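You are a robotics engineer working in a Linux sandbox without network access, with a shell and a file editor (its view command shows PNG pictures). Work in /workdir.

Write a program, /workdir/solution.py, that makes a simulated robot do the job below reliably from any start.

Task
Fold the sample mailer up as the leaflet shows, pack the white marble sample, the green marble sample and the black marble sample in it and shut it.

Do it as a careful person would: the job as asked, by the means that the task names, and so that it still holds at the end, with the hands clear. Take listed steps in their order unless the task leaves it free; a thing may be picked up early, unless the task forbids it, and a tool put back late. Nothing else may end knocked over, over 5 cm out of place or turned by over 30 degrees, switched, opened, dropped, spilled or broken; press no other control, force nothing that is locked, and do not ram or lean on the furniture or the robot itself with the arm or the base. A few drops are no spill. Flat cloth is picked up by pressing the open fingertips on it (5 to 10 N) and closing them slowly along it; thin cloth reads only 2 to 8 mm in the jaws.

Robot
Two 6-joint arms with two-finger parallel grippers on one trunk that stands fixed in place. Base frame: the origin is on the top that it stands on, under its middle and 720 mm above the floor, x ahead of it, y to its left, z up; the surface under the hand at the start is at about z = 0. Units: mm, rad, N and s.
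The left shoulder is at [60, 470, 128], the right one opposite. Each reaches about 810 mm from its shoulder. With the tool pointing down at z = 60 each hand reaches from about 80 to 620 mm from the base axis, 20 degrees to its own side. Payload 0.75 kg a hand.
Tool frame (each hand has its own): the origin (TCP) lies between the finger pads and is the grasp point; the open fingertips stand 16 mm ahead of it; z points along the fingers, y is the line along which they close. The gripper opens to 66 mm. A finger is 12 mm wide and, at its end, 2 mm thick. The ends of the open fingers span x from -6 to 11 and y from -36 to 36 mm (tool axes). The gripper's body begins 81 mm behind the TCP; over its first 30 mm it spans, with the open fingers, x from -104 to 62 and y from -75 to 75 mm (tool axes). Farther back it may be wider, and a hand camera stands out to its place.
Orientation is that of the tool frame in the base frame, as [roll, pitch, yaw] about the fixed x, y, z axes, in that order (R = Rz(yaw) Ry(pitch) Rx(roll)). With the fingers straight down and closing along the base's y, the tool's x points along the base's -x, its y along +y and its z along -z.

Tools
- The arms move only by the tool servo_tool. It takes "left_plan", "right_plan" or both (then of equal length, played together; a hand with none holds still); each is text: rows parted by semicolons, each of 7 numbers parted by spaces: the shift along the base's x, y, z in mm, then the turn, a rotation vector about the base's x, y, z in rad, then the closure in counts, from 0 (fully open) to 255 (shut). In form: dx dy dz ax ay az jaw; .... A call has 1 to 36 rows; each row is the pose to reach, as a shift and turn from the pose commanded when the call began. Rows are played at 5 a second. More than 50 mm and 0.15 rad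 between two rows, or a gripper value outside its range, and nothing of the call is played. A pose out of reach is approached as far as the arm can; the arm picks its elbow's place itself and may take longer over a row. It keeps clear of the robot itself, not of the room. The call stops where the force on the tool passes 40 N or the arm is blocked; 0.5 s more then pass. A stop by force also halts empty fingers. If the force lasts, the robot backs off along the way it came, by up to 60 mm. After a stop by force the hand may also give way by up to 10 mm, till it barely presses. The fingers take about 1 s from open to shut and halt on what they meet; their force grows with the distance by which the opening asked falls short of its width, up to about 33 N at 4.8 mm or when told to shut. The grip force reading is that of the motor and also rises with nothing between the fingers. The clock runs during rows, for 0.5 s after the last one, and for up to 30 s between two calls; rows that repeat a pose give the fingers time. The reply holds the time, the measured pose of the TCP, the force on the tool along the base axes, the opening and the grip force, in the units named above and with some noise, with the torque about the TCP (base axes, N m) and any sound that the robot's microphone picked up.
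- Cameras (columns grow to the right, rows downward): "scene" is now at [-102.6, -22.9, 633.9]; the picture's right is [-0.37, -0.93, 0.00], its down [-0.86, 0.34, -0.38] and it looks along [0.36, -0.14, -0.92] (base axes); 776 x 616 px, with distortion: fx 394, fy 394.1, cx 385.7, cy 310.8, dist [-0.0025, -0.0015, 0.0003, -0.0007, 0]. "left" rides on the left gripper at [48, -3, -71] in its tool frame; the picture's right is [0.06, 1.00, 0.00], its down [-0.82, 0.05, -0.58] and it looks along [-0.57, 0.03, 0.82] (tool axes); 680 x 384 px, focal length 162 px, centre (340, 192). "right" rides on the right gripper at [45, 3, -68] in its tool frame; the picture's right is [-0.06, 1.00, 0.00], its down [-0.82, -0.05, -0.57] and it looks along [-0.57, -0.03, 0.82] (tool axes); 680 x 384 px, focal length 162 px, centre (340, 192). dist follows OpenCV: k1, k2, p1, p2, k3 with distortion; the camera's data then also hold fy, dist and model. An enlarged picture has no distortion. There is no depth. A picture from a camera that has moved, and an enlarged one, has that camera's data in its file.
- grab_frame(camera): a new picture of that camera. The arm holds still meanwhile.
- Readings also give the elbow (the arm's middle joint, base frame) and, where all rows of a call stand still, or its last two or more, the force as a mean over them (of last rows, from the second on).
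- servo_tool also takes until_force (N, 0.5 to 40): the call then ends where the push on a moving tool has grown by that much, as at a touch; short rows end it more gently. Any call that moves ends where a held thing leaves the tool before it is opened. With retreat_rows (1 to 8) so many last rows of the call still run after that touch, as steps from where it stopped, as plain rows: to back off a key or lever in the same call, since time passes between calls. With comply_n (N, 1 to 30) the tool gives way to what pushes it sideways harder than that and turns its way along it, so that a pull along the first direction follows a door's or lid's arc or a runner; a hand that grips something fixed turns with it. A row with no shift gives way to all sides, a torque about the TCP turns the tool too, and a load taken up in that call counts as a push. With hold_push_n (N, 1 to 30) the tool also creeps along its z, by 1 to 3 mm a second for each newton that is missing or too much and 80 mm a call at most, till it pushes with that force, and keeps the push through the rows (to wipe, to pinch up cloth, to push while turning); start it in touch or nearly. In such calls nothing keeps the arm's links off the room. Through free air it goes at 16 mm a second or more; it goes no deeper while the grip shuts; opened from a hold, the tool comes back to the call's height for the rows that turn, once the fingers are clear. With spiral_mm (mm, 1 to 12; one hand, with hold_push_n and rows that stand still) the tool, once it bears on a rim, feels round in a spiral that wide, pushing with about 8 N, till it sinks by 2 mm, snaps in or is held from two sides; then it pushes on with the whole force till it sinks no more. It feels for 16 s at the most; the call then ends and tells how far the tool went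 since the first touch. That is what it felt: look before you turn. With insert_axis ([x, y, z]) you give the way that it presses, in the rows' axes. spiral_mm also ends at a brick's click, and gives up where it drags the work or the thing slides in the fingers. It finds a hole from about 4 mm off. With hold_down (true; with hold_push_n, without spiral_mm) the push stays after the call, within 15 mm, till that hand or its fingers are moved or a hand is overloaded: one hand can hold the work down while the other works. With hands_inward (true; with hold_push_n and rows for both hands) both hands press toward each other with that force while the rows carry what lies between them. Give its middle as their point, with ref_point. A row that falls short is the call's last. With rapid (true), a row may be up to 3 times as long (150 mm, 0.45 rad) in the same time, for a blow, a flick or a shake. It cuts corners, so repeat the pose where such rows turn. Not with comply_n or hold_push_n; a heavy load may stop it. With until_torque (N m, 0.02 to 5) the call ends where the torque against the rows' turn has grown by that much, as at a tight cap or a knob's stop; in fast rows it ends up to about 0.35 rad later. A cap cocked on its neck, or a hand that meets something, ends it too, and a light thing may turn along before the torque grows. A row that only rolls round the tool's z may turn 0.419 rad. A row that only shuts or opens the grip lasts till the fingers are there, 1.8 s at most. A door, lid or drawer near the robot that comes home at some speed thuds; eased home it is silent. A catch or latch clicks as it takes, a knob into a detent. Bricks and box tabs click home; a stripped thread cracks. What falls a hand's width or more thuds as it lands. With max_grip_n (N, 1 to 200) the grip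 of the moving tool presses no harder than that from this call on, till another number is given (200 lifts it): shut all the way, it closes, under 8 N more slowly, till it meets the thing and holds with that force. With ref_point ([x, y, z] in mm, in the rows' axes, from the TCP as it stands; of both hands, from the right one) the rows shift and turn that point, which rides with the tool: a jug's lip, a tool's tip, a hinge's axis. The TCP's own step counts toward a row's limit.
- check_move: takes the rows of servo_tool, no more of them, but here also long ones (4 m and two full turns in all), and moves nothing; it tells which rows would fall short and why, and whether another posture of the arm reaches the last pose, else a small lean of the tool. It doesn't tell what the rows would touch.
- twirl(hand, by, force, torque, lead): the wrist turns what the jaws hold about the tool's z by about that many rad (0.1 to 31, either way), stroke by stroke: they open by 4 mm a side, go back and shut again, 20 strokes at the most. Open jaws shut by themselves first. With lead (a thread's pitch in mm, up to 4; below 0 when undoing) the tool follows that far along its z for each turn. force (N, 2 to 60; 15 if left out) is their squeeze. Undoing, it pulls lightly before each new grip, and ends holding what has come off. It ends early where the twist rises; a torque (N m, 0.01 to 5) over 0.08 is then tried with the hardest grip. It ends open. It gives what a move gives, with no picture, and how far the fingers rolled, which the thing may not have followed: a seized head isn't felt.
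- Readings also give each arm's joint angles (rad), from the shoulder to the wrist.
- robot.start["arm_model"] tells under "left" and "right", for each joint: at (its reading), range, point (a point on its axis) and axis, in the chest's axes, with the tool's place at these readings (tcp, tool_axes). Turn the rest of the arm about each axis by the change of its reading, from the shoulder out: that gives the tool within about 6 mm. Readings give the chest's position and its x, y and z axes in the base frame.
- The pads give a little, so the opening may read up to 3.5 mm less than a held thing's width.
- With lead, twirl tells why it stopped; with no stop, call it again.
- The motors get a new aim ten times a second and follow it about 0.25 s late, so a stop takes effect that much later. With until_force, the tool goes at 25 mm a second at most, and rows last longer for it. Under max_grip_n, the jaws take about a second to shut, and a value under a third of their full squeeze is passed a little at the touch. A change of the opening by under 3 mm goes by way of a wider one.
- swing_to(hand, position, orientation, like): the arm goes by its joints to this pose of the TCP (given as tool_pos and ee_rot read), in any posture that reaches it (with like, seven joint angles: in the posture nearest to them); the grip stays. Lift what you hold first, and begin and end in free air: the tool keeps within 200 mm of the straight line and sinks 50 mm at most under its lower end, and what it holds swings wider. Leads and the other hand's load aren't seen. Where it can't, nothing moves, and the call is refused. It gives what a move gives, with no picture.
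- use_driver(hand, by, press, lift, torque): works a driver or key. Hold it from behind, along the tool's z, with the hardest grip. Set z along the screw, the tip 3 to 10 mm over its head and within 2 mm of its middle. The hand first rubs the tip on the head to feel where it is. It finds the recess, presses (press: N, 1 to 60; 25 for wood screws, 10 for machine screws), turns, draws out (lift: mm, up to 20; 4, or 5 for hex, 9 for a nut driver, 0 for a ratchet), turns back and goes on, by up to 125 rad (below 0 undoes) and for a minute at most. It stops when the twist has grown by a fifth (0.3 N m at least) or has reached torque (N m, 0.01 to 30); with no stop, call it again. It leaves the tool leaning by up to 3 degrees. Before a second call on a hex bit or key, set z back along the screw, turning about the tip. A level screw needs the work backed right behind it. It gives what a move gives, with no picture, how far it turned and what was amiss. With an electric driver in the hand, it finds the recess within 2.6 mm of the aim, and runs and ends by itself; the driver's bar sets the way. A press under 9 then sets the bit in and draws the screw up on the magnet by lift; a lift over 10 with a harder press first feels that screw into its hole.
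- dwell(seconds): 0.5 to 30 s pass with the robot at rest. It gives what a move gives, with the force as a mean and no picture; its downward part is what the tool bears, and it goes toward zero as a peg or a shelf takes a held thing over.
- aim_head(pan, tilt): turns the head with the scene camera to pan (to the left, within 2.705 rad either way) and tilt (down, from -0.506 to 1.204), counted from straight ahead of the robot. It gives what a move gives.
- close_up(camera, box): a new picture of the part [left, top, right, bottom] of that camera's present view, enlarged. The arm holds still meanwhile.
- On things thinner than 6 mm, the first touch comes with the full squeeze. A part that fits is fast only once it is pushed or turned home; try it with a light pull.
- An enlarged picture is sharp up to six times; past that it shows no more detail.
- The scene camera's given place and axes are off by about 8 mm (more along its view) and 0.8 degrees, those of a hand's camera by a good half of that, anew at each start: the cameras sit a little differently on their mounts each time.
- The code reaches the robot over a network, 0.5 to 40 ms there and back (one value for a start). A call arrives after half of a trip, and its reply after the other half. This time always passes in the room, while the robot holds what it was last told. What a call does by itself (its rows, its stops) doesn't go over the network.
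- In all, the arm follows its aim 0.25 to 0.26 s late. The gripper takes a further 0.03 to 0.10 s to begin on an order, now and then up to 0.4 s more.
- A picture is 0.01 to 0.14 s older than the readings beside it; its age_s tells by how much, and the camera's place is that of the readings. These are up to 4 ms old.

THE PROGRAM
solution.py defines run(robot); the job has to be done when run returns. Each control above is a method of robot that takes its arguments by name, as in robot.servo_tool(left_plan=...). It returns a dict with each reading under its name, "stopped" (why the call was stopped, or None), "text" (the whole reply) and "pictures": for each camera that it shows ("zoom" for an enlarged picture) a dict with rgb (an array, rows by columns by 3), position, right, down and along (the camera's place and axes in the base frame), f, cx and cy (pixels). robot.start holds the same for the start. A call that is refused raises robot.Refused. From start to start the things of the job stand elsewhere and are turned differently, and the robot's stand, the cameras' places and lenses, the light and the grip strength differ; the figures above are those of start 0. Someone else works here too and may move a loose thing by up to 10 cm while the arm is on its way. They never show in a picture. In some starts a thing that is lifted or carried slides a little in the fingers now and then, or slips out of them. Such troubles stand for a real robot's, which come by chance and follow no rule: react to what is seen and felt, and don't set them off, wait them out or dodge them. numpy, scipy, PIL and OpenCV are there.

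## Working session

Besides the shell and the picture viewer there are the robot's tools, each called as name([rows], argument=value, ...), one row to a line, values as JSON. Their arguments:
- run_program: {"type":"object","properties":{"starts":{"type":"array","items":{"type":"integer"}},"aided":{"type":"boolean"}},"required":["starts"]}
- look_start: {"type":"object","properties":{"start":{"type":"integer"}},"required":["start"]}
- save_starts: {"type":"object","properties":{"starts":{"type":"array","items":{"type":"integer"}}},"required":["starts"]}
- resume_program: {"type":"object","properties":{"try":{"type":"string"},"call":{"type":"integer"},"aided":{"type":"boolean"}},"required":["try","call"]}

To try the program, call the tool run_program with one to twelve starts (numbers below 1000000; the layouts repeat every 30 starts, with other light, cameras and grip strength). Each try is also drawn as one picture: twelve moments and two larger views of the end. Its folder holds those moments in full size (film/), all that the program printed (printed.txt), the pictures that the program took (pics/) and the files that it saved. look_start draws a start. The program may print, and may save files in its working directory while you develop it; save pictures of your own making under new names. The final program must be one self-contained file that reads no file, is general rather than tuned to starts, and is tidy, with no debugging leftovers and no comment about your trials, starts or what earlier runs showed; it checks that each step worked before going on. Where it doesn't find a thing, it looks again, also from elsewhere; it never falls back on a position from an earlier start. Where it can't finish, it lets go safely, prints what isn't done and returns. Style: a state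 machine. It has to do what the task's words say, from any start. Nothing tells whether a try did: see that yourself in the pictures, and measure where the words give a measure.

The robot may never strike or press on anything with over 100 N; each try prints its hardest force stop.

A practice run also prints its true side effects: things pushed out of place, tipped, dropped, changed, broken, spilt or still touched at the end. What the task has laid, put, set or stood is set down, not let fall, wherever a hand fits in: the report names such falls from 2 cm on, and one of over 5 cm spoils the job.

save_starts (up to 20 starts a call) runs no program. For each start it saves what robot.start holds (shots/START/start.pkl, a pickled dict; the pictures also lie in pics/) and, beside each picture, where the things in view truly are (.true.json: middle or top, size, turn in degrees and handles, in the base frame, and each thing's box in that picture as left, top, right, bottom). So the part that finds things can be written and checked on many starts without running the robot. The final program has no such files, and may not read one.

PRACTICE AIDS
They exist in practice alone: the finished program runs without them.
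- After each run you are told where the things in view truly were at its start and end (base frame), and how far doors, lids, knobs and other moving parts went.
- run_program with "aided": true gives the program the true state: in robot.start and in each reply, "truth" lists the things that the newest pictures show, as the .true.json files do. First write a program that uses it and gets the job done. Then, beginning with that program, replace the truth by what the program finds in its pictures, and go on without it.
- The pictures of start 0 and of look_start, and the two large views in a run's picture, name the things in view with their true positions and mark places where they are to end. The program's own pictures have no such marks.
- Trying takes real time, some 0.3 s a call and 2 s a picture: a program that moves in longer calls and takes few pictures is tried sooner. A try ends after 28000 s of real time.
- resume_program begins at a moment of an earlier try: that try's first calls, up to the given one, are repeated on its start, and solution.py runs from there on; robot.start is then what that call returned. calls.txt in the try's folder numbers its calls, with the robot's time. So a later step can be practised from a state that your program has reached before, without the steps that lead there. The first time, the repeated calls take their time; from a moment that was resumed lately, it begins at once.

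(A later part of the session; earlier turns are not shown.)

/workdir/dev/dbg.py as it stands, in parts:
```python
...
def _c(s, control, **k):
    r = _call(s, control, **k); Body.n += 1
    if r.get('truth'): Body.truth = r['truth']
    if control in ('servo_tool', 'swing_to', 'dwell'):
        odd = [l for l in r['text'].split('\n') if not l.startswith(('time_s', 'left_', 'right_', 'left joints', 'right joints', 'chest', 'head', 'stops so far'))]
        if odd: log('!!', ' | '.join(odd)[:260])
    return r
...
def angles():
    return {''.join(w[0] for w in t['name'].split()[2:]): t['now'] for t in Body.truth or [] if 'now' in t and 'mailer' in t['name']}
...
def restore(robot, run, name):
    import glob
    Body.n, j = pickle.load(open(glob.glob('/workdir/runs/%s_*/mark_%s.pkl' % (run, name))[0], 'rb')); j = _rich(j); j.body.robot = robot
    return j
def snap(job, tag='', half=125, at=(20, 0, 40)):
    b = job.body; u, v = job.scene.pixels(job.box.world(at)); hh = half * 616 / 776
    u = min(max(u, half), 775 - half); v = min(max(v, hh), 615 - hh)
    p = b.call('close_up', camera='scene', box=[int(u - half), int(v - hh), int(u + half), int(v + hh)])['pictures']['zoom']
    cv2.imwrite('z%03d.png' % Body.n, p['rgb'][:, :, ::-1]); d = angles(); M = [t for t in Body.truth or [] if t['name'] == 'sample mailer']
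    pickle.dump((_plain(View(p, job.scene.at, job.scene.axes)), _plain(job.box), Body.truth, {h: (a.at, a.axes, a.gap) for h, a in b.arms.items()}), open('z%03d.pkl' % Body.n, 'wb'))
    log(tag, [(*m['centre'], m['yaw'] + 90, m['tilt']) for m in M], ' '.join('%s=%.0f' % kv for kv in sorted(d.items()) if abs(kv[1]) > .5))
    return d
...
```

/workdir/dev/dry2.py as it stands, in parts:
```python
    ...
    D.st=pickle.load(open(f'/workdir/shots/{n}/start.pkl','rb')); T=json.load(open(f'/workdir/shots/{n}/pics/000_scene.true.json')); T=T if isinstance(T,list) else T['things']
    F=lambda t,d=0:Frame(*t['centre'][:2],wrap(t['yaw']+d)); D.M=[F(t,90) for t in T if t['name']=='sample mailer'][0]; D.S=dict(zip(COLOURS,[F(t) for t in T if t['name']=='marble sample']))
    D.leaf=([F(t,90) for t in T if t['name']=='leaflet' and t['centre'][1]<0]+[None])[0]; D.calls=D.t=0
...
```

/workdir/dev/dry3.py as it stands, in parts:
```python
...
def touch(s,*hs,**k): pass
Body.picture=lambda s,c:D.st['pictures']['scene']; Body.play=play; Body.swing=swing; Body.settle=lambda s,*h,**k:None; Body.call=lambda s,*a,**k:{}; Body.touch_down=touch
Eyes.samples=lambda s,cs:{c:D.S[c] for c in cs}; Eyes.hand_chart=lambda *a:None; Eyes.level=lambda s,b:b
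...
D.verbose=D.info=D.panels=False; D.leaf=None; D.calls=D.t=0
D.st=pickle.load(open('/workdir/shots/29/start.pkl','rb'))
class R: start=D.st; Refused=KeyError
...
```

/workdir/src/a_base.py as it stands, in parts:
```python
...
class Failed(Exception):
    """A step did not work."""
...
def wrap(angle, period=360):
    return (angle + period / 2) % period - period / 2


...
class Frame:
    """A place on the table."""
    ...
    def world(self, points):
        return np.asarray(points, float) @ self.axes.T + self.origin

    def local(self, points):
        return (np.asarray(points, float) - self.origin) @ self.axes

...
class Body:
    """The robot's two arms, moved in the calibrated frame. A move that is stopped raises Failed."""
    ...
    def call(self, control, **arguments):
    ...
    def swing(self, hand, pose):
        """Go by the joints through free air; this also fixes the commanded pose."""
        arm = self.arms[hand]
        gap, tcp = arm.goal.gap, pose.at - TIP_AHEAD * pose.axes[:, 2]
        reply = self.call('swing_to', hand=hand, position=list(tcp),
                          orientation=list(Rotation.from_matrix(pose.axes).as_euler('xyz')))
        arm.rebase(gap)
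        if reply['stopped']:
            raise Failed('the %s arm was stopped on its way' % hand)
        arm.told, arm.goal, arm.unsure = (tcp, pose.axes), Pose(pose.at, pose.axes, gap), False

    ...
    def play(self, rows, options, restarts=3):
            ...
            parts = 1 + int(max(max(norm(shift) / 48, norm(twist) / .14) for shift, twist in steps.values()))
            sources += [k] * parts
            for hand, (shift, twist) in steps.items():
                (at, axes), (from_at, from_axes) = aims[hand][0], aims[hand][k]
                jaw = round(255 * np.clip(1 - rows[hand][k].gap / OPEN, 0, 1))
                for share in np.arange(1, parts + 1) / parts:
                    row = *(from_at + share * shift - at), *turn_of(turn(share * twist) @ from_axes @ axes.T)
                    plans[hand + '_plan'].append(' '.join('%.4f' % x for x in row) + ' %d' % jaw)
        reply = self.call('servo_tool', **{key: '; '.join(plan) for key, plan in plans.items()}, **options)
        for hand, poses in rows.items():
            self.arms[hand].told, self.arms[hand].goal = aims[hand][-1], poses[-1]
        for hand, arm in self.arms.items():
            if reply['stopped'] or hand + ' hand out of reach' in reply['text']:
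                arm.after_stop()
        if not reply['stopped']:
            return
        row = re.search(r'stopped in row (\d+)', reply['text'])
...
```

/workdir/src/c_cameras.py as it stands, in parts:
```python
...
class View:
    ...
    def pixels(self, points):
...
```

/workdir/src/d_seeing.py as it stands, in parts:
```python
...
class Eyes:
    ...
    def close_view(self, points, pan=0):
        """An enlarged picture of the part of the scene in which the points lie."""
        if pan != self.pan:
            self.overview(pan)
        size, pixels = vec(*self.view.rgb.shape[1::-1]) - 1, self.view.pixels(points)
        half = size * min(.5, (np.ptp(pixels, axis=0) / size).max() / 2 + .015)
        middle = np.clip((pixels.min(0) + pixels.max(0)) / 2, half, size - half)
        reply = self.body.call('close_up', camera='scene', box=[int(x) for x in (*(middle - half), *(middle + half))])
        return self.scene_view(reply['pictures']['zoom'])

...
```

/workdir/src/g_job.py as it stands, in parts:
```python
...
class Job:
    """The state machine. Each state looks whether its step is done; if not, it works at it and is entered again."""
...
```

```bash
cd /workdir; cat > dev/dbg2.py <<'E'


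# ---- dev only
import pickle, json, time, os, sys, glob, traceback
np.set_printoptions(precision=1, suppress=True, linewidth=220)
_log = open('log.txt', 'a')
Body.n = 0; Body.truth = None; Body.t = 0
def log(*a): print('#%d t%.0f' % (Body.n, Body.t), *a, file=_log, flush=True)
def where():
    f = sys._getframe(2); out = []
    while f:
        if isinstance(f.f_locals.get('self'), Job) and f.f_code.co_name not in ('move', 'travel', 'run', '<lambda>', 'go_home'): out.append('%s:%d' % (f.f_code.co_name, f.f_lineno))
        f = f.f_back
    return '<'.join(out)
_call = Body.call
_trace = open('trace.txt', 'a')
def _c(s, control, **k):
    r = _call(s, control, **k); Body.n += 1; Body.t = r.get('time_s', Body.t)
    if r.get('truth'): Body.truth = r['truth']
    if control in ('servo_tool', 'swing_to', 'dwell'):
        odd = [l for l in r['text'].split('\n') if not l.startswith(('time_s', 'left_', 'right_', 'left joints', 'right joints', 'chest', 'head', 'stops so far'))]
        if odd: log('!!', where(), ' | '.join(odd)[:230])
    else:
        print('#%d t%.0f %s %s' % (Body.n, Body.t, where(), control), file=_trace, flush=True)
    return r
Body.call = _c
_play = Body.play
def _p(s, rows, *a):
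    try: _play(s, rows, *a)
    finally:
        F = Job.it.mailer.frame if Job.it.mailer else Frame()
        print('#%d t%.0f %s' % (Body.n, Body.t, where()), *['| %s %s e%s F%s g%.1f' % (h[0], F.local(x.goal.at), (x.at - x.goal.at) @ F.axes, (x.force @ F.axes).round(), x.gap) for h, x in s.arms.items() if h in rows], file=_trace, flush=True)
Body.play = _p
def short(name): return ''.join(w[0] for w in name.split())
def true_angles():
    return {''.join(w[0] for w in t['name'].split()[2:]): t['now'] for t in Body.truth or [] if 'now' in t and 'mailer' in t['name']}
def true_box():
    M = [t for t in Body.truth or [] if t['name'] == 'sample mailer']
    return Frame(*M[0]['centre'][:2], M[0]['yaw'] + 90) if M else None
def fr(f): return '(%.1f %.1f %.1f)' % (f.x, f.y, wrap(f.yaw)) if f else '-'
def true_samples():
    M = true_box(); return [(fr(Frame(*t['centre'][:2], t['yaw'])), t['centre'][2], t.get('tilt'), M and tuple(M.local(t['centre'])[:2].round())) for t in Body.truth or [] if t['name'] == 'marble sample']
def tell_truth():
    if Body.truth: log('     true', fr(true_box()), ' '.join('%s=%.0f' % kv for kv in sorted(true_angles().items()) if abs(kv[1]) > .5))
_fit = fit_mailer
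def fit_mailer(chart, mailer, creases, *a):
    m, bare = _fit(chart, mailer, creases, *a)
    log('  look', fr(m.frame), 'bare %.0f' % bare, ' '.join('%s=%.0f' % (short(k), m.angles[k]) for k in creases)); tell_truth()
    return m, bare
_find = find_samples
def find_samples(chart, *a):
    r = _find(chart, *a); log('  samples', *['%s %.2f %s' % (c, f, fr(p)) for f, c, p in r if f > .55])
    if Body.truth: log('     true', *[x[0] for x in true_samples()])
    return r
_cal = calibrate
def calibrate(arm, S):
    m = _cal(arm, S)
    if len(S) >= 6: log('  cal', arm.hand, len(S), 'miss %.2f' % m, arm.joint_error * 1e3, arm.shift)
    return m
_finit = Failed.__init__
def _fi(s, *a): _finit(s, *a); log('FAILED', where(), *a)
Failed.__init__ = _fi
KINDS = ('Job', 'Body', 'Arm', 'Pose', 'Frame', 'View', 'Mailer', 'Room', 'Eyes')
def _plain(o):
    if type(o).__name__ in KINDS: return ('@', type(o).__name__, _plain({k: v for k, v in o.__dict__.items() if k not in ('robot', 'states') and not (type(o).__name__ == 'Eyes' and k == 'body') and not (type(o).__name__ == 'Job' and k == 'arms')}))
    if isinstance(o, dict): return {k: _plain(v) for k, v in o.items()}
    if isinstance(o, list): return [_plain(v) for v in o]
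    if isinstance(o, tuple): return tuple(_plain(v) for v in o)
    return o
def _rich(o):
    if isinstance(o, tuple) and len(o) == 3 and isinstance(o[0], str) and o[0] == '@':
        x = object.__new__(globals()[o[1]]); x.__dict__.update(_rich(o[2])); return x
    if isinstance(o, dict): return {k: _rich(v) for k, v in o.items()}
    if isinstance(o, list): return [_rich(v) for v in o]
    if isinstance(o, tuple): return tuple(_rich(v) for v in o)
    return o
def snap(job, half=125, at=(20, 0, 40)):
    b = job.body; u, v = job.eyes.view.pixels(job.mailer.frame.world(at)); hh = half * 616 / 776
    u = min(max(u, half), 775 - half); v = min(max(v, hh), 615 - hh)
    p = b.call('close_up', camera='scene', box=[int(u - half), int(v - hh), int(u + half), int(v + hh)])['pictures']['zoom']
    cv2.imwrite('z%03d.png' % Body.n, p['rgb'][:, :, ::-1]); tell_truth()
RESUME = None; STOP = None; SNAPS = []
def _wrap(job, state):
    def entered():
        if state.__name__ == STOP: raise StopIteration
        log('STATE', state.__name__, 'cpu %.0f' % time.process_time())
        pickle.dump((state.__name__, _plain(job)), open('mark_%d.pkl' % Body.n, 'wb'))
        return state()
    entered.__name__ = state.__name__
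    return entered
def _snapped(name):
    f = getattr(Job, name)
    def g(s, *a, **k):
        r = f(s, *a, **k); log('  after', name); snap(s); return r
    setattr(Job, name, g)
def run(robot):
    for name in SNAPS: _snapped(name)
    if RESUME:
        folder = glob.glob('/workdir/runs/%s_*' % RESUME[0])[0]; Body.n = RESUME[1]
        name, old = pickle.load(open(folder + '/mark_%d.pkl' % Body.n, 'rb')); old = _rich(old)
        class R: start = pickle.load(open('/workdir/shots/29/start.pkl', 'rb'))
        job = Job(R); job.__dict__.update(old.__dict__); job.body.robot = robot; job.eyes.body = job.body; job.arms = job.body.arms
        job.states = job.states[[s[0].__name__ for s in job.states].index(name):]
    else: job = Job(robot)
    Job.it = job
    job.states = [(_wrap(job, s[0]), *s[1:]) for s in job.states]
    try: job.run()
    except StopIteration: pass
    except Exception: log(traceback.format_exc()); raise
    log('END', 'cpu %.0f' % time.process_time()); tell_truth(); log(true_samples())
E
./mk dbg2.py; cat dev/L; ls runs | tail -3
```

```text
#!/bin/bash
d=$(ls -d /workdir/runs/* | tail -1); echo $d; tail -n ${1:-60} $d/log.txt | sed 's/\[(\([0-9.-]*\), \([0-9.-]*\), 2.0, \([0-9.-]*\), 0)\]/@\1,\2,\3/; s/  */ /g; s/\.0,/,/g' | cut -c1-${2:-200}; tail -n 1 $d/printed.txt | cut -c1-200
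047_start29
048_start29
049_start29
```

run_program(starts=[29], aided=true)

```text
start 29: the program ran to its end; ended at 1247 s after 678 calls; force stops 1, the hardest at 40 N; side effects: none; picture: runs/050_start29/film.png
truly, at the start (base frame, mm): sample mailer middle [56.0, -273.0, 2.0], turned -98.0 degrees; marble sample middle [264.0, -22.0, 8.0], turned -92.0 degrees; sample mailer inside top [60.0, -274.0, 3.0], turned -98.0 degrees; marble sample middle [400.0, -10.0, 8.0], turned -176.0 degrees; marble sample middle [221.0, 112.0, 8.0], turned -149.0 degrees; tumbler barrel middle [415.0, 425.0, 50.0], turned -90.0 degrees; thumb nut middle [395.0, 315.0, 8.0], turned 90.0 degrees; barrel lid middle [295.0, 315.0, 13.0], turned -90.0 degrees; tumbler frame middle [365.0, 663.0, 48.0], turned -90.0 degrees; leaflet middle [628.0, 640.0, 133.0], turned -90.0 degrees; sample mailer tuck flap middle [303.0, -308.0, 2.0], turned to -0.0 degrees (shut 90.0, open 0.0); leaflet middle [510.0, -277.0, 133.0], turned -85.0 degrees; sample mailer right lid wing middle [211.0, -394.0, 2.0], turned to 0.0 degrees (shut 90.0, open 0.0); sample mailer lid middle [223.0, -297.0, 2.0], turned to -0.0 degrees (shut 90.0, open 0.0); sample mailer right back ear middle [124.0, -394.0, 2.0], turned to 0.0 degrees (shut 90.0, open 0.0); sample mailer back wall middle [140.0, -285.0, 2.0], turned to -0.0 degrees (shut 90.0, open 0.0)
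truly, at the end (base frame, mm): sample mailer middle [224.0, 8.0, 2.0], turned -87.0 degrees; sample mailer inside top [228.0, 8.0, 3.0], turned -87.0 degrees; barrel lid middle [295.0, 315.0, 13.0], turned -90.0 degrees; tumbler barrel middle [415.0, 425.0, 50.0], turned -90.0 degrees; bearing block middle [240.0, 585.0, 14.0], turned -93.0 degrees; thumb nut middle [395.0, 315.0, 8.0], turned 90.0 degrees; leaflet middle [511.0, -276.0, 133.0], turned -85.0 degrees; bearing block middle [240.0, 645.0, 14.0], turned -80.0 degrees; sample mailer left wall top middle [219.0, 93.0, 60.0], turned to 79.8 degrees (shut 90.0, open 0.0); bearing block middle [240.0, 705.0, 14.0], turned -98.0 degrees; tumbler frame middle [365.0, 663.0, 48.0], turned -90.0 degrees; sample mailer left outer wall middle [219.0, 96.0, 31.0], turned to 89.6 degrees (shut 90.0, open 0.0); sample mailer left inner wall middle [219.0, 89.0, 32.0], turned to 99.4 degrees (shut 90.0, open 0.0); sample mailer left front ear middle [187.0, 91.0, 30.0], turned to 89.5 degrees (shut 90.0, open 0.0); sample mailer left lid wing middle [224.0, 83.0, 36.0], turned to 95.3 degrees (shut 90.0, open 0.0); sample mailer right wall top middle [229.0, -77.0, 60.0], turned to 79.3 degrees (shut 90.0, open 0.0)
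truly, parts that move: sample mailer tuck flap turns from 90 (shut) to 0 (open) degrees: -0 at the start, -12.3 to 105.8 on the way, 84.4 at the end; sample mailer right lid wing turns from 90 (shut) to 0 (open) degrees: 0 at the start, 0 to 161.1 on the way, 89 at the end; sample mailer lid turns from 90 (shut) to 0 (open) degrees: -0 at the start, -0.1 to 94.8 on the way, 94.7 at the end; sample mailer right back ear turns from 90 (shut) to 0 (open) degrees: 0 at the start, -21.6 to 135 on the way, 89.5 at the end; sample mailer back wall turns from 90 (shut) to 0 (open) degrees: -0 at the start, -0.1 to 145.8 on the way, 87.7 at the end; sample mailer left lid wing turns from 90 (shut) to 0 (open) degrees: 0 at the start, 0 to 161.3 on the way, 95.3 at the end; sample mailer right outer wall turns from 90 (shut) to 0 (open) degrees: -0 at the start, -0.1 to 90.3 on the way, 89.6 at the end; sample mailer left inner wall turns from 90 (shut) to 0 (open) degrees: 0 at the start, 0 to 110 on the way, 99.4 at the end
The mailer is folded, packed and shut.
```

View /workdir/runs/050_start29/film.png

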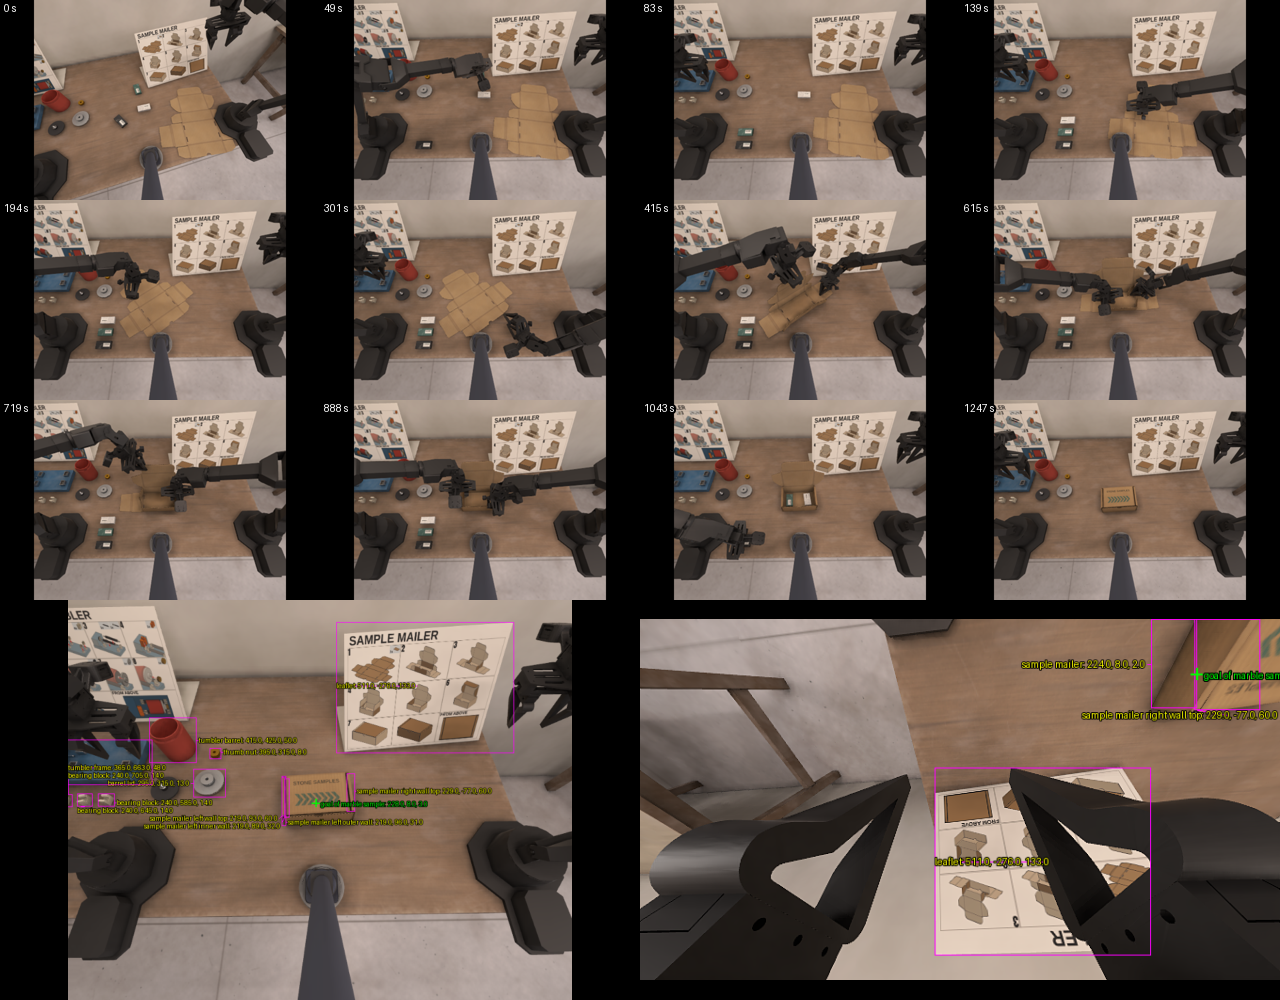

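```bash
cd /workdir; dev/L 200 190; cat runs/050_start29/printed.txt | cut -c1-300 | tail -20; ls runs/050_start29 | head -60
```

```text
/workdir/runs/050_start29
#0 t0 STATE survey cpu 1
#5 t4 look (60.2 -284.6 -7.4) bare 38 
#5 t4 true (56.0 -273.0 -8.0) 
#6 t4 samples white 0.95 (268.0 -27.5 88.5) green 0.94 (407.5 -13.3 4.9) black 0.93 (221.9 108.8 31.1) black 0.70 (72.4 382.0 2.6) black 0.66 (29.3 381.5 -0.7) white 0.59 (426.8 -114.9 93.6)
#6 t4 true (264.0 -22.0 -92.0) (400.0 -10.0 -176.0) (221.0 112.0 -149.0)
#6 t4 STATE clear_table cpu 3
#7 t4 samples white 0.95 (268.1 -27.5 88.6) green 0.94 (407.5 -13.2 4.9) black 0.94 (222.0 109.1 31.2) black 0.70 (71.9 382.5 2.8) black 0.65 (30.1 381.6 -0.9) white 0.60 (426.3 -114.4 92.5)
#7 t4 true (264.0 -22.0 -92.0) (400.0 -10.0 -176.0) (221.0 112.0 -149.0)
#9 t13 samples black 0.91 (222.2 110.3 31.1) black 0.71 (220.6 10.7 58.6) black 0.68 (133.2 158.4 137.3)
#9 t13 true (264.0 -22.0 -92.0) (400.0 -10.0 -176.0) (221.0 112.0 -149.0)
#29 t41 STATE clear_table cpu 5
#30 t41 samples white 0.95 (268.0 -27.3 88.4) green 0.94 (407.5 -13.2 4.9) black 0.91 (-3.3 259.1 90.6) black 0.73 (73.2 382.2 2.8) black 0.68 (33.0 381.3 0.0) white 0.60 (426.8 -115.1 94.4)
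#30 t41 true (264.0 -22.0 -92.0) (400.0 -10.0 -176.0) (1.0 265.0 -90.0)
#36 t52 samples green 0.95 (399.4 -13.8 3.2) black 0.83 (350.6 52.5 166.3) white 0.72 (459.4 -94.7 3.8) black 0.68 (363.7 -93.6 24.6)
#36 t52 true (264.0 -22.0 -92.0) (400.0 -10.0 -176.0) (1.0 265.0 -90.0)
#59 t83 STATE clear_table cpu 7
#60 t83 samples white 0.95 (268.1 -27.4 88.4) green 0.93 (57.6 262.9 90.8) black 0.93 (-2.4 259.5 90.0) black 0.71 (30.5 381.5 -0.5) black 0.69 (72.6 382.5 1.9) white 0.60 (426.3 -114.1 93.0
#60 t83 true (264.0 -22.0 -92.0) (61.0 267.0 -90.0) (1.0 265.0 -90.0)
#63 t90 samples white 0.94 (263.4 -28.2 87.6) black 0.81 (347.1 26.3 65.9) black 0.81 (188.5 29.8 113.9)
#63 t90 true (264.0 -22.0 -92.0) (61.0 267.0 -90.0) (1.0 265.0 -90.0)
#85 t123 STATE clear_table cpu 9
#86 t123 samples white 0.96 (117.0 262.0 90.1) green 0.93 (57.8 263.5 90.5) black 0.93 (-2.5 259.7 90.0) black 0.70 (72.4 382.1 2.3) black 0.65 (30.1 381.6 -0.9) white 0.60 (426.8 -115.1 95.
#86 t123 true (120.0 266.0 90.0) (61.0 267.0 -90.0) (1.0 265.0 -90.0)
#86 t123 STATE fetch_blank cpu 11
#87 t123 look (60.4 -284.4 -7.5) bare 38 
#87 t123 true (56.0 -273.0 -8.0) 
#102 t146 STATE fetch_blank cpu 12
#103 t146 look (61.4 -99.4 -4.0) bare 58 
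#103 t146 true (58.0 -90.0 -5.0) rlw=1
#120 t172 STATE fetch_blank cpu 13
#121 t172 look (191.4 -5.6 32.9) bare 31 
#121 t172 true (187.0 0.0 32.0) 
#132 t188 STATE fetch_blank cpu 14
#133 t188 look (199.9 4.8 36.5) bare 39 
#133 t188 true (196.0 10.0 36.0) 
#133 t188 STATE calibrate_arms cpu 14
#134 t188 look (200.0 5.0 36.5) bare 42 
#134 t188 true (196.0 10.0 36.0) 
#147 t209 cal left 6 miss 0.56 [-7.3 -5.8 -2.7 2.3 25. 3.2] [-10.6 -6.2 -0. ]
#149 t214 cal left 7 miss 0.52 [-6.7 -5.1 -4. 2.2 27.4 3.3] [-10.4 -5.8 -0.2]
#151 t220 cal left 8 miss 0.49 [-6.3 -4.2 -4.9 2.2 26.9 3.9] [-10.4 -5.5 -0. ]
#153 t223 cal left 9 miss 0.55 [-7.2 -6.3 -1.3 2.4 25.9 3.3] [-10.4 -6.6 0.1]
#166 t247 cal right 6 miss 0.26 [ 32.8 6.2 -0.5 -52.2 -15.2 29.6] [-4.8 -6.3 -0.2]
#168 t252 cal right 7 miss 0.37 [ 32.5 4. 1.8 -53.3 -15. 29.8] [-5.2 -5.7 -0.3]
#170 t257 cal right 8 miss 0.41 [ 32.2 2.3 3.3 -53.9 -14.5 30.2] [-5.3 -5.1 -0.7]
#172 t261 cal right 9 miss 0.38 [ 31.8 2.8 3.6 -53.7 -15.2 29.7] [-5.5 -5.1 -0.5]
#173 t265 STATE front_wall cpu 16
#174 t265 look (185.1 5.2 36.4) bare 80 f=-0
#174 t265 true (196.0 10.0 36.0) 
#190 t293 !! front_wall:1383 stopped in row 5 (right hand): the force on the tool passed its limit at 40 N (the readings are from after the stop); the commanded pose is now the measured one
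#190 t293 FAILED front_wall:1383 a hand was stopped: stopped in row 5 (right hand): the force on the tool passed its limit at 40 N (the readings are from after the stop); the commanded pose 
#196 t307 STATE front_wall cpu 18
#197 t307 look (184.4 9.0 36.4) bare 67 f=8
#197 t307 true (195.0 14.0 36.0) 
#224 t365 STATE front_wall cpu 19
#225 t365 look (184.5 8.1 36.3) bare 0 f=92
#225 t365 true (195.0 13.0 36.0) 
#225 t365 STATE back_wall cpu 20
#226 t365 look (184.7 8.3 36.3) bare 0 b=-1 l=2 t=0
#226 t365 true (195.0 13.0 36.0) 
#270 t452 STATE back_wall cpu 21
#271 t452 look (184.3 9.5 36.7) bare 34 b=80 l=4 t=-2
#271 t452 true (195.0 14.0 36.0) l=1 lbe=-8 tf=1
#271 t452 STATE turn_mailer cpu 22
#272 t452 look (184.6 9.7 36.7) bare 0 b=82 l=2 lfe=-12 lbe=-6 rfe=-13 rbe=-6
#272 t452 true (195.0 14.0 36.0) l=1 lbe=-8 tf=1
#286 t471 STATE turn_mailer cpu 23
#287 t471 look (213.8 0.5 6.3) bare 289 b=25 l=59 lfe=-12 lbe=1 rfe=-11 rbe=-4
#287 t471 true (224.0 6.0 6.0) lbe=-8 lfe=-12 rbe=-8 rfe=-12
#297 t483 STATE turn_mailer cpu 24
#298 t483 look (216.5 1.8 2.8) bare 244 b=51 l=33 lfe=-19 lbe=13 rfe=-13 rbe=11
#298 t483 true (228.0 6.0 2.0) lbe=-8 lfe=-12 rbe=-8 rfe=-12
#299 t487 STATE ears cpu 25
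#300 t487 look (217.5 1.9 2.7) bare 48 b=59 l=20 lfe=-14 lbe=31 rfe=-11 rbe=25
#300 t487 true (228.0 6.0 2.0) lbe=-8
#329 t560 STATE ears cpu 26
#330 t560 look (217.9 2.1 2.6) bare 8 b=55 l=7 lfe=84 lbe=72 rfe=-13 rbe=-7
#330 t560 true (228.0 6.0 2.0) lbe=70
#353 t629 STATE ears cpu 28
#354 t629 look (218.0 1.5 2.7) bare 6 b=75 l=1 lfe=82 lbe=71 rfe=77 rbe=78
#354 t629 true (228.0 5.0 2.0) rlw=1
#354 t629 STATE side_walls cpu 28
#355 t629 look (218.8 1.7 2.6) bare 0 b=76 l=1 lo=-3 lt=-1 li=4 ro=-3 rt=5 ri=3
#355 t629 true (228.0 5.0 2.0) rlw=1
#373 t671 STATE side_walls cpu 30
#374 t671 look (220.0 1.8 2.6) bare 0 b=75 l=1 lo=-2 lt=3 li=1 ro=39 rt=4 ri=4
#374 t671 true (229.0 5.0 2.0) riw=1 rlw=1
#380 t686 look (218.7 2.2 2.6) bare 0 b=86 l=2 ro=37
#380 t686 true (228.0 6.0 2.0) bw=86 fw=85 l=2 lbe=70 lfe=80 low=1 rbe=81 rlw=1 tf=1
#413 t752 STATE side_walls cpu 32
#414 t752 look (217.8 1.6 2.5) bare 6 b=87 l=1 lo=-2 lt=-1 li=4 ro=89 rt=84 ri=94
#414 t752 true (227.0 5.0 2.0) rlw=1
#421 t765 look (217.6 2.8 2.5) bare 0 b=88 l=1 ro=89
#421 t765 true (227.0 6.0 2.0) bw=87 fw=84 l=2 lbe=69 lfe=80 rbe=90 rlw=1 rwt=78
#436 t798 !! roll_side:1558<side_walls:1492 heard: click, click
#443 t814 STATE side_walls cpu 34
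#444 t814 look (217.5 3.0 2.4) bare 8 b=88 l=1 lo=-2 lt=1 li=0 ro=89
#444 t814 true (227.0 6.0 1.0) rlw=1
#477 t886 !! roll_side:1559<side_walls:1485 heard: click, click
#483 t899 STATE side_walls cpu 35
#484 t899 look (218.4 4.5 2.8) bare 0 b=84 l=0 lo=90 ro=89
#484 t899 true (228.0 8.0 2.0) lbe=90 low=90 lwt=80
#484 t899 STATE pack cpu 36
#485 t899 look (218.5 4.5 2.9) bare 0 l=1 t=-3
#485 t899 true (228.0 8.0 2.0) lbe=90 low=90 lwt=80
#486 t899 samples white 0.95 (105.2 260.1 90.0) green 0.95 (46.0 260.9 90.2) black 0.93 (-14.2 259.2 90.4) black 0.73 (57.2 379.3 0.7) black 0.66 (17.6 380.3 -3.3)
#486 t899 true (120.0 266.0 90.0) (61.0 267.0 -90.0) (1.0 265.0 -90.0)
#489 t908 samples white 0.95 (107.9 261.8 90.3) black 0.80 (185.9 205.7 115.4) green 0.69 (49.7 262.1 90.5)
#489 t908 true (120.0 266.0 90.0) (61.0 267.0 -90.0) (1.0 265.0 -90.0)
#513 t941 STATE pack cpu 38
#514 t941 look (218.7 4.0 2.8) bare 5 l=1 t=-3
#514 t941 true (228.0 7.0 2.0) low=90 lwt=80
#515 t941 samples green 0.96 (45.9 261.3 90.6) black 0.93 (-14.1 259.0 90.2) white 0.82 (223.6 -20.5 1.9) black 0.68 (60.7 379.9 1.3) black 0.65 (22.3 379.7 -2.2)
#515 t941 true (231.0 -16.0 3.0) (61.0 267.0 -90.0) (1.0 265.0 -90.0)
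#518 t948 samples green 0.95 (49.5 263.6 90.2) black 0.80 (128.0 207.7 115.5) black 0.74 (-8.9 261.0 89.9)
#518 t948 true (231.0 -16.0 3.0) (61.0 267.0 -90.0) (1.0 265.0 -90.0)
#540 t984 STATE pack cpu 41
#541 t984 look (219.1 3.2 2.9) bare 17 l=1 t=-2
#541 t984 true (228.0 6.0 2.0) low=90 lwt=80
#542 t984 samples black 0.95 (-14.0 259.1 89.9) green 0.92 (221.0 54.2 1.5) white 0.83 (226.3 -43.8 5.3) black 0.70 (60.3 379.8 2.0) black 0.67 (20.4 379.9 -1.3)
#542 t984 true (234.0 -39.0 5.0) (229.0 57.0 -179.0) (1.0 265.0 -90.0)
#544 t990 samples black 0.92 (-11.3 258.0 90.4) black 0.64 (-79.7 218.3 90.6) white 0.62 (-82.3 303.1 91.7)
#544 t990 true (234.0 -39.0 5.0) (229.0 57.0 -179.0) (-13.0 236.0 -90.0)
#555 t1002 FAILED pick:1267<pack:1579 the fingers missed the black sample
#558 t1009 STATE pack cpu 43
#559 t1009 look (219.0 3.0 2.8) bare 16 l=1 t=-3
#559 t1009 true (228.0 6.0 2.0) low=90 lwt=80
#560 t1009 samples black 0.94 (-39.7 203.0 90.3) green 0.93 (220.6 54.2 1.4) white 0.82 (227.1 -43.9 5.2) black 0.72 (59.2 379.3 1.1) black 0.70 (23.1 379.9 -1.9)
#560 t1009 true (234.0 -39.0 5.0) (229.0 57.0 -179.0) (-26.0 210.0 -90.0)
#565 t1019 samples black 0.90 (-35.9 205.9 90.8) black 0.80 (40.6 149.9 117.0)
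#565 t1019 true (234.0 -39.0 5.0) (229.0 57.0 -179.0) (-26.0 210.0 -90.0)
#591 t1049 STATE pack cpu 46
#592 t1049 look (219.0 3.1 2.8) bare 16 l=1 t=-3
#592 t1049 true (228.0 6.0 2.0) lbe=90 low=90 lwt=80
#593 t1049 samples black 0.94 (-4.0 265.1 89.8) green 0.92 (221.1 54.1 2.0) white 0.82 (225.9 -43.8 4.4) black 0.70 (60.6 379.9 2.2) black 0.64 (19.5 379.8 -1.1)
#593 t1049 true (234.0 -39.0 5.0) (229.0 57.0 -179.0) (11.0 271.0 -91.0)
#595 t1056 samples black 0.91 (-0.7 267.5 90.8) black 0.67 (-75.4 210.4 76.5) white 0.65 (-83.1 310.6 91.4)
#595 t1056 true (234.0 -39.0 5.0) (229.0 57.0 -179.0) (11.0 271.0 -91.0)
#616 t1086 STATE pack cpu 48
#617 t1086 look (219.0 3.1 2.8) bare 3 l=1 t=-3
#617 t1086 true (228.0 6.0 2.0) low=90 lwt=80
#617 t1086 STATE tuck_flap cpu 49
#618 t1086 look (219.0 3.1 3.0) bare 12 l=1 t=-3 lw=-2 rw=1
#618 t1086 true (228.0 6.0 2.0) low=90 lwt=80
#632 t1124 STATE tuck_flap cpu 50
#633 t1124 look (216.7 2.2 2.6) bare 14 l=2 t=44 lw=-1 rw=-0
#633 t1124 true (226.0 6.0 2.0) low=90 lwt=80 rlw=1
#633 t1124 STATE lid cpu 51
#634 t1124 look (216.8 2.2 2.6) bare 23 l=2 t=47 lw=-0 rw=1
#634 t1124 true (226.0 6.0 2.0) low=90 lwt=80 rlw=1
#674 t1236 STATE lid cpu 52
#675 t1236 look (211.2 4.1 4.4) bare 8 l=98 t=77 lw=73 rw=94
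#675 t1236 true (224.0 8.0 3.0) lbe=90 low=90 lwt=80
#677 t1242 look (215.4 0.6 4.0) bare 4 l=96 t=75
#677 t1242 true (224.0 8.0 3.0) bw=88 fw=88 l=95 lbe=90 lfe=90 liw=99 llw=95 low=90 lwt=80 tf=84
#678 t1247 END cpu 54
#678 t1247 true (224.0 8.0 3.0) lbe=90 low=90 lwt=80
#678 t1247 [('(230.0 -37.0 6.0)', 11, 0, (np.float64(4.0), np.float64(-45.0))), ('(223.0 60.0 -177.0)', 11, 0, (np.float64(2.0), np.float64(52.0))), ('(226.0 10.0 -177.0)', 11, 0, (np.float6
The mailer is folded, packed and shut.
The mailer is folded, packed and shut.
calls.txt
film
film.png
log.txt
mark_0.pkl
mark_102.pkl
mark_120.pkl
mark_132.pkl
mark_133.pkl
mark_173.pkl
mark_196.pkl
mark_224.pkl
mark_225.pkl
mark_270.pkl
mark_271.pkl
mark_286.pkl
mark_29.pkl
mark_297.pkl
mark_299.pkl
mark_329.pkl
mark_353.pkl
mark_354.pkl
mark_373.pkl
mark_413.pkl
mark_443.pkl
mark_483.pkl
mark_484.pkl
mark_513.pkl
mark_540.pkl
mark_558.pkl
mark_59.pkl
mark_591.pkl
mark_6.pkl
mark_616.pkl
mark_617.pkl
mark_632.pkl
mark_633.pkl
mark_674.pkl
mark_85.pkl
mark_86.pkl
pics
printed.txt
solution.py
trace.txt
```

```bash
cd /workdir; cat > dev/T <<'E'
#!/bin/bash
# usage: T run from to
d=$(ls -d /workdir/runs/$1_* | head -1); awk -v a=$2 -v b=$3 '{n=substr($1,2)+0; if(n>=a&&n<=b)print}' $d/trace.txt | sed 's/  */ /g; s/\[ /[/g; s/ \]/]/g; s/\. / /g; s/\.\]/]/g' | cut -c1-${4:-200}
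E
chmod +x dev/T; dev/T 050 174 224; sed -n 1375,1392p runs/050_start29/solution.py
```

```text
#174 t265 look:1210<front_wall:1377 close_up
#175 t269 hold_down:1227<front_wall:1380 | l [15 -50 15] e[0.2 -0.2 -0.1] F[0 -0 1] g0.0
#176 t270 hold_down:1228<front_wall:1380 | l [15 -50 6] e[-0.3 -0 -0.3] F[-0 1 2] g0.0
#177 t271 hold_down:1229<front_wall:1380 | l [15 -50 4.7] e[-0.3 -0.1 0.6] F[0 -0 13] g0.0
#178 t272 hold_down:1229<front_wall:1380 | l [15 -50 4.3] e[-0.4 -0.1 1] F[2 6 13] g0.0
#179 t273 hold_down:1230<front_wall:1380 | l [15 -50 5.3] e[0.1 1.5 0.2] F[-1 -7 9] g0.0
#180 t278 front_wall:1383 | r [-106.3 -55 42.9] e[0.5 2.1 0.6] F[-1 1 1] g65.8
#181 t279 front_wall:1383 | r [-106.3 -55 42.9] e[1.1 1.6 0.4] F[0 1 -1] g65.8
#182 t280 front_wall:1383 | r [-106.3 -55 42.9] e[-0.4 -1 -0.7] F[-0 2 -2] g65.8
#183 t281 front_wall:1383 | r [-106.3 -55 42.9] e[-0.4 0.7 0.2] F[1 3 -1] g65.8
#184 t282 front_wall:1383 | r [-106.3 -55 30.9] e[0.7 0.1 0.2] F[-0 -0 2] g65.8
#185 t283 front_wall:1383 | r [-106.3 -55 30.1] e[-0.4 -1.9 -1.9] F[3 1 4] g65.4
#186 t283 front_wall:1383 | r [-106.3 -55 27.2] e[-0.7 -2 0.8] F[-7 -5 16] g64.5
#187 t286 front_wall:1383 | l [15 -50 5.3] e[0.4 1.8 -0.5] F[7 4 21] g0.0 | r [-96.3 -55 27.9] e[0.8 2.1 0.4] F[-13 -4 6] g66.0
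#188 t289 front_wall:1383 | l [15 -50 5.3] e[0.2 1.7 -0.5] F[8 4 21] g0.0 | r [-87.5 -55 58.8] e[-1.1 1.7 -3.3] F[-10 -0 -2] g66.0
#189 t292 front_wall:1383 | l [15 -50 5.3] e[0.3 1.7 -0.4] F[2 6 20] g0.0 | r [-106.3 -55 27.9] e[-1 -1.1 0.2] F[-3 0 9] g65.3
#190 t293 front_wall:1383 | l [14.8 -48.5 5.7] e[0 0 0] F[-1 0 1] g0.0 | r [-99.1 -49.8 28.3] e[0 0 0] F[2 2 0] g65.6
#191 t294 let_go:1199 | l [14.8 -48.5 5.7] e[-6.2 -2.9 5.2] F[-1 -1 8] g16.8
#192 t295 let_go:1199 | l [46.5 -34 54.6] e[-1.1 0 -1.1] F[0 -3 -1] g18.1
#193 t299 let_go:1199 | l [270.3 291.2 200] e[-2 2.1 -0.7] F[2 -2 1] g18.1
#194 t300 let_go:1199 | r [-99.4 -50.3 28.3] e[0.2 2.3 0.5] F[-0 0 0] g66.3
#195 t301 let_go:1199 | r [-149.1 -51.1 61.9] e[-0.2 5.3 -0.4] F[-0 2 -1] g66.3
#196 t307 let_go:1199 | r [-176 -398.6 230] e[0.1 3.4 0.4] F[-1 1 -2] g66.3
#197 t307 look:1210<front_wall:1377 close_up
#198 t312 hold_down:1227<front_wall:1380 | l [15 -50 15] e[-3.9 0.2 -2.7] F[-0 0 1] g0.0
#199 t312 hold_down:1227<front_wall:1380 | l [15 -50 15] e[0.2 -0.9 1.6] F[-1 -3 -1] g0.0
#200 t313 hold_down:1227<front_wall:1380 | l [15 -50 15] e[-0 2.7 -2.1] F[1 2 1] g0.0
#201 t314 hold_down:1227<front_wall:1380 | l [15 -50 15] e[2.5 -1.9 2.4] F[-0 0 -1] g0.0
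#202 t315 hold_down:1228<front_wall:1380 | l [15 -50 6] e[1.9 0 2.3] F[0 -1 1] g0.0
#203 t316 hold_down:1229<front_wall:1380 | l [15 -50 7.3] e[1.4 1.8 -1.6] F[-1 -4 -0] g0.0
#204 t316 hold_down:1229<front_wall:1380 | l [15 -50 4.8] e[1.4 1.9 0.7] F[2 2 8] g0.0
#205 t318 hold_down:1230<front_wall:1380 | l [15 -50 5.5] e[1.5 1.5 -0.5] F[3 3 19] g0.0
#206 t323 front_wall:1383 | r [-106.3 -55 42.9] e[0.4 3.2 2.9] F[-1 0 0] g66.3
#207 t324 front_wall:1383 | r [-106.3 -55 42.9] e[-0.3 0.6 0.2] F[0 2 -0] g66.3
#208 t325 front_wall:1383 | r [-106.3 -55 30.9] e[0 0.1 -0.9] F[1 -0 2] g66.3
#209 t326 front_wall:1383 | r [-106.3 -55 29] e[-0.5 -0.8 -1] F[-3 0 11] g65.0
#210 t326 front_wall:1383 | r [-106.3 -55 26.9] e[-0.5 -0.7 0.9] F[-2 -1 10] g64.9
#211 t329 front_wall:1383 | l [15 -50 5.5] e[1.2 1.3 -0.6] F[7 3 19] g0.0 | r [-96.3 -55 27.8] e[10.3 -5.7 1.4] F[-1 -2 0] g66.1
#212 t332 front_wall:1383 | l [15 -50 5.5] e[0.6 1.2 -0.3] F[6 0 17] g0.0 | r [-87.5 -55 58.7] e[6.4 -7.2 -5.3] F[-1 1 -7] g66.1
#213 t335 front_wall:1383 | l [15 -50 5.5] e[0.2 1.5 -0.3] F[-1 -1 16] g0.0 | r [-106.3 -55 27.8] e[-1.6 -0.8 0.2] F[-7 -4 16] g64.9
#214 t336 front_wall:1383 | l [15 -50 5.5] e[0.2 1.4 -0.3] F[0 -1 16] g0.0 | r [-89.3 -55 27.8] e[-6.8 6.6 0.3] F[-15 -3 15] g65.3
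#215 t339 front_wall:1383 | l [15 -50 5.5] e[0.3 1.6 -0.3] F[2 0 19] g0.0 | r [-49.5 -55 70.3] e[-5.9 1.3 -6.1] F[-7 -2 0] g66.0
#216 t341 front_wall:1384 | l [15 -50 5.5] e[0.3 1.6 -0.3] F[1 2 16] g0.0 | r [-99.6 -55 70.9] e[0.3 0.8 -1.5] F[2 2 -2] g66.0
#217 t343 front_wall:1386 | r [-131.8 -55 27.8] e[-1 0.2 -1.9] F[-0 1 0] g0.0
#218 t344 front_wall:1386 | r [-131.8 -55 27.8] e[-0.8 0.1 -0.6] F[-1 -0 -2] g0.0
#219 t347 front_wall:1387 | r [-20.1 -55 25.1] e[-6.6 3.2 1] F[-16 -8 13] g0.0
#221 t357 front_wall:1389 | r [-122.1 -55 46.4] e[-0.7 -0.5 -0.9] F[1 3 -1] g0.0
#222 t358 release:1234<front_wall:1392 | l [15 -50 11.5] e[0.6 0.8 2.9] F[0 -0 -3] g0.0
#223 t359 release:1235<front_wall:1392 | l [30.6 -42.7 36.1] e[1.6 0.2 2.9] F[-1 -3 -1] g0.0
#224 t365 front_wall:1393 | l [268.5 287.8 200] e[0.1 0.6 0.7] F[0 -2 -0] g0.0 | r [-177.4 -402.2 230] e[-1.9 -0.5 -1.3] F[-3 2 -2] g0.0
    def front_wall(self):
        """Pry the front wall up, then bend it well past upright so that it springs back to about upright."""
        angle = self.look('front')['front']
        if angle > 55 and 'front' in self.bent:
            return True
        self.hold_down('left', 15, -50, leaning(35, 205), 12)
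        lever = Lever(self.body, self.mailer.frame, 'right', Crease(-WALL_U, -55, 0), leaning(56, 0))
        if angle < 30:
            lever.pry_up(-FRONT_U - WALL_U, 10, 44, 75)
            lever.follow([(44, 45), (75, 35)], step=12)
        lever.axes, lever.gap, lever.brace = leaning(40, 0), SHUT, 0
        self.travel(0, right=lever.pose(80, 20))
        lever.follow([(46, 20)] + [(44, a) for a in np.linspace(40, 136, 11)] + [(44, 146, 0, 1)], step=12)
        self.body.wait(5)
        lever.follow([(44, a) for a in sweep(146, 35, 7)] + [(80, 35)], step=12)
        self.bent.add('front')
        self.expect({'front': 84})
        self.release('left')
```

```bash
cd /workdir; dev/T 050 6 30; dev/T 050 541 556
```

```text
#6 t4 survey:1326 close_up
#7 t4 clear_table:1336 close_up
#8 t13 pick:1254<park:1308<clear_table:1339 | l [101.1 404.3 62.6] e[1 0.5 0.5] F[1 -0 0] g57.9
#9 t13 pick:1255<park:1308<clear_table:1339 grab_frame
#10 t15 pick:1260<park:1308<clear_table:1339 | l [106.7 410 29] e[-0.3 0.2 0.1] F[-1 -1 1] g57.9
#11 t16 pick:1262<park:1308<clear_table:1339 | l [106.7 410 7] e[-0.3 0.8 0.2] F[0 1 2] g57.9
#12 t17 pick:1263<park:1308<clear_table:1339 | l [106.7 410 6.2] e[-0.7 1.9 -3.6] F[-0 1 1] g57.9
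#13 t18 pick:1263<park:1308<clear_table:1339 | l [106.7 410 1.6] e[-0.7 2.1 -2.2] F[-2 3 5] g57.4
#14 t18 pick:1263<park:1308<clear_table:1339 | l [106.7 410 -1.6] e[-0.7 1.9 0.7] F[-2 3 14] g57.3
#15 t19 pick:1264<park:1308<clear_table:1339 | l [106.7 410 2.4] e[-1 -0.3 -0.2] F[-0 -1 -2] g57.8
#16 t21 pick:1265<park:1308<clear_table:1339 | l [106.7 410 2.4] e[0.6 0.1 0.6] F[2 -3 -1] g34.1
#17 t24 park:1311<clear_table:1339 | l [70.7 463.6 42] e[-1.1 0.4 -0.6] F[0 -3 -2] g34.1
#18 t27 set_down:1278<park:1315<clear_table:1339 | l [-132.1 534.1 42] e[-0.1 -0.6 -0.4] F[0 -3 -2] g34.1
#19 t28 set_down:1280<park:1315<clear_table:1339 | l [-132.1 534.1 17] e[0.2 -0.4 0.6] F[0 -0 0] g34.1
#20 t28 set_down:1283<park:1315<clear_table:1339 | l [-132.1 534.1 16.6] e[0.2 2.2 -2.6] F[-0 0 0] g34.1
#21 t29 set_down:1283<park:1315<clear_table:1339 | l [-132.1 534.1 13] e[-0.3 0.7 -2] F[0 1 -1] g34.1
#22 t30 set_down:1283<park:1315<clear_table:1339 | l [-132.1 534.1 10] e[0 2.7 -2.8] F[-0 0 -0] g34.1
#23 t31 set_down:1283<park:1315<clear_table:1339 | l [-132.1 534.1 6.2] e[0.8 1 -1.5] F[0 1 -0] g34.1
#24 t31 set_down:1283<park:1315<clear_table:1339 | l [-132.1 534.1 3.7] e[0.4 0.1 -1] F[2 2 5] g34.1
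#25 t32 set_down:1283<park:1315<clear_table:1339 | l [-132.1 534.1 1.7] e[-0.2 -0.2 0.2] F[2 -1 12] g34.1
#26 t33 set_down:1283<park:1315<clear_table:1339 | l [-132.1 534.1 0.9] e[-0.2 -0.2 1] F[-1 1 15] g34.1
#27 t35 set_down:1284<park:1315<clear_table:1339 | l [-132.3 533.9 1.9] e[0.1 0 0] F[-0 2 0] g50.3
#28 t36 set_down:1286<park:1315<clear_table:1339 | l [-132.3 533.9 25.9] e[0.5 1.7 -0.7] F[1 -1 -2] g50.3
#29 t41 park:1316<clear_table:1339 | l [80.3 700.8 200] e[0.5 1 1] F[-2 1 -1] g50.3
#30 t41 clear_table:1336 close_up
#541 t984 look:1210<pack:1570 close_up
#542 t984 pack:1574 close_up
#543 t990 pick:1254<pack:1579 | l [-220.6 256.1 62.6] e[-0 0.7 1] F[0 0 1] g57.7
#544 t990 pick:1255<pack:1579 grab_frame
#545 t992 pick:1260<pack:1579 | l [-217.6 261.9 29] e[-1.8 0.7 0.3] F[-1 -1 1] g57.7
#546 t992 pick:1261<pack:1579 | l [-217.6 261.9 29] e[-1.8 0.8 0.1] F[-0 0 0] g57.7
#547 t993 pick:1261<pack:1579 | l [-217.6 261.9 29] e[-0.5 0.7 -0.7] F[-0 -0 2] g57.7
#548 t995 pick:1262<pack:1579 | l [-217.6 261.9 7] e[-1.1 -0.2 0.9] F[0 -1 1] g57.7
#549 t995 pick:1263<pack:1579 | l [-217.6 261.9 6.9] e[-0 3 -1.9] F[-0 -0 1] g57.7
#550 t996 pick:1263<pack:1579 | l [-217.6 261.9 4] e[0.4 2.9 -0.9] F[1 1 2] g57.7
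#551 t997 pick:1263<pack:1579 | l [-217.6 261.9 2.2] e[0.1 2 -0.7] F[1 2 0] g57.7
#552 t998 pick:1263<pack:1579 | l [-217.6 261.9 0.5] e[-0 1.1 -0] F[-1 0 11] g57.7
#553 t998 pick:1263<pack:1579 | l [-217.6 261.9 -0.6] e[-0 1.1 0.9] F[2 1 15] g57.8
#554 t999 pick:1264<pack:1579 | l [-217.6 261.9 3.4] e[-0.1 1.4 -0.6] F[-0 0 -2] g57.8
#555 t1002 pick:1265<pack:1579 | l [-217.6 261.9 3.4] e[-0.2 1 -0.2] F[-1 0 -2] g0.0
#556 t1003 let_go:1199 | l [-217.8 262.9 3.2] e[-0.7 -0.3 -0.1] F[-0 -1 -1] g17.8
```

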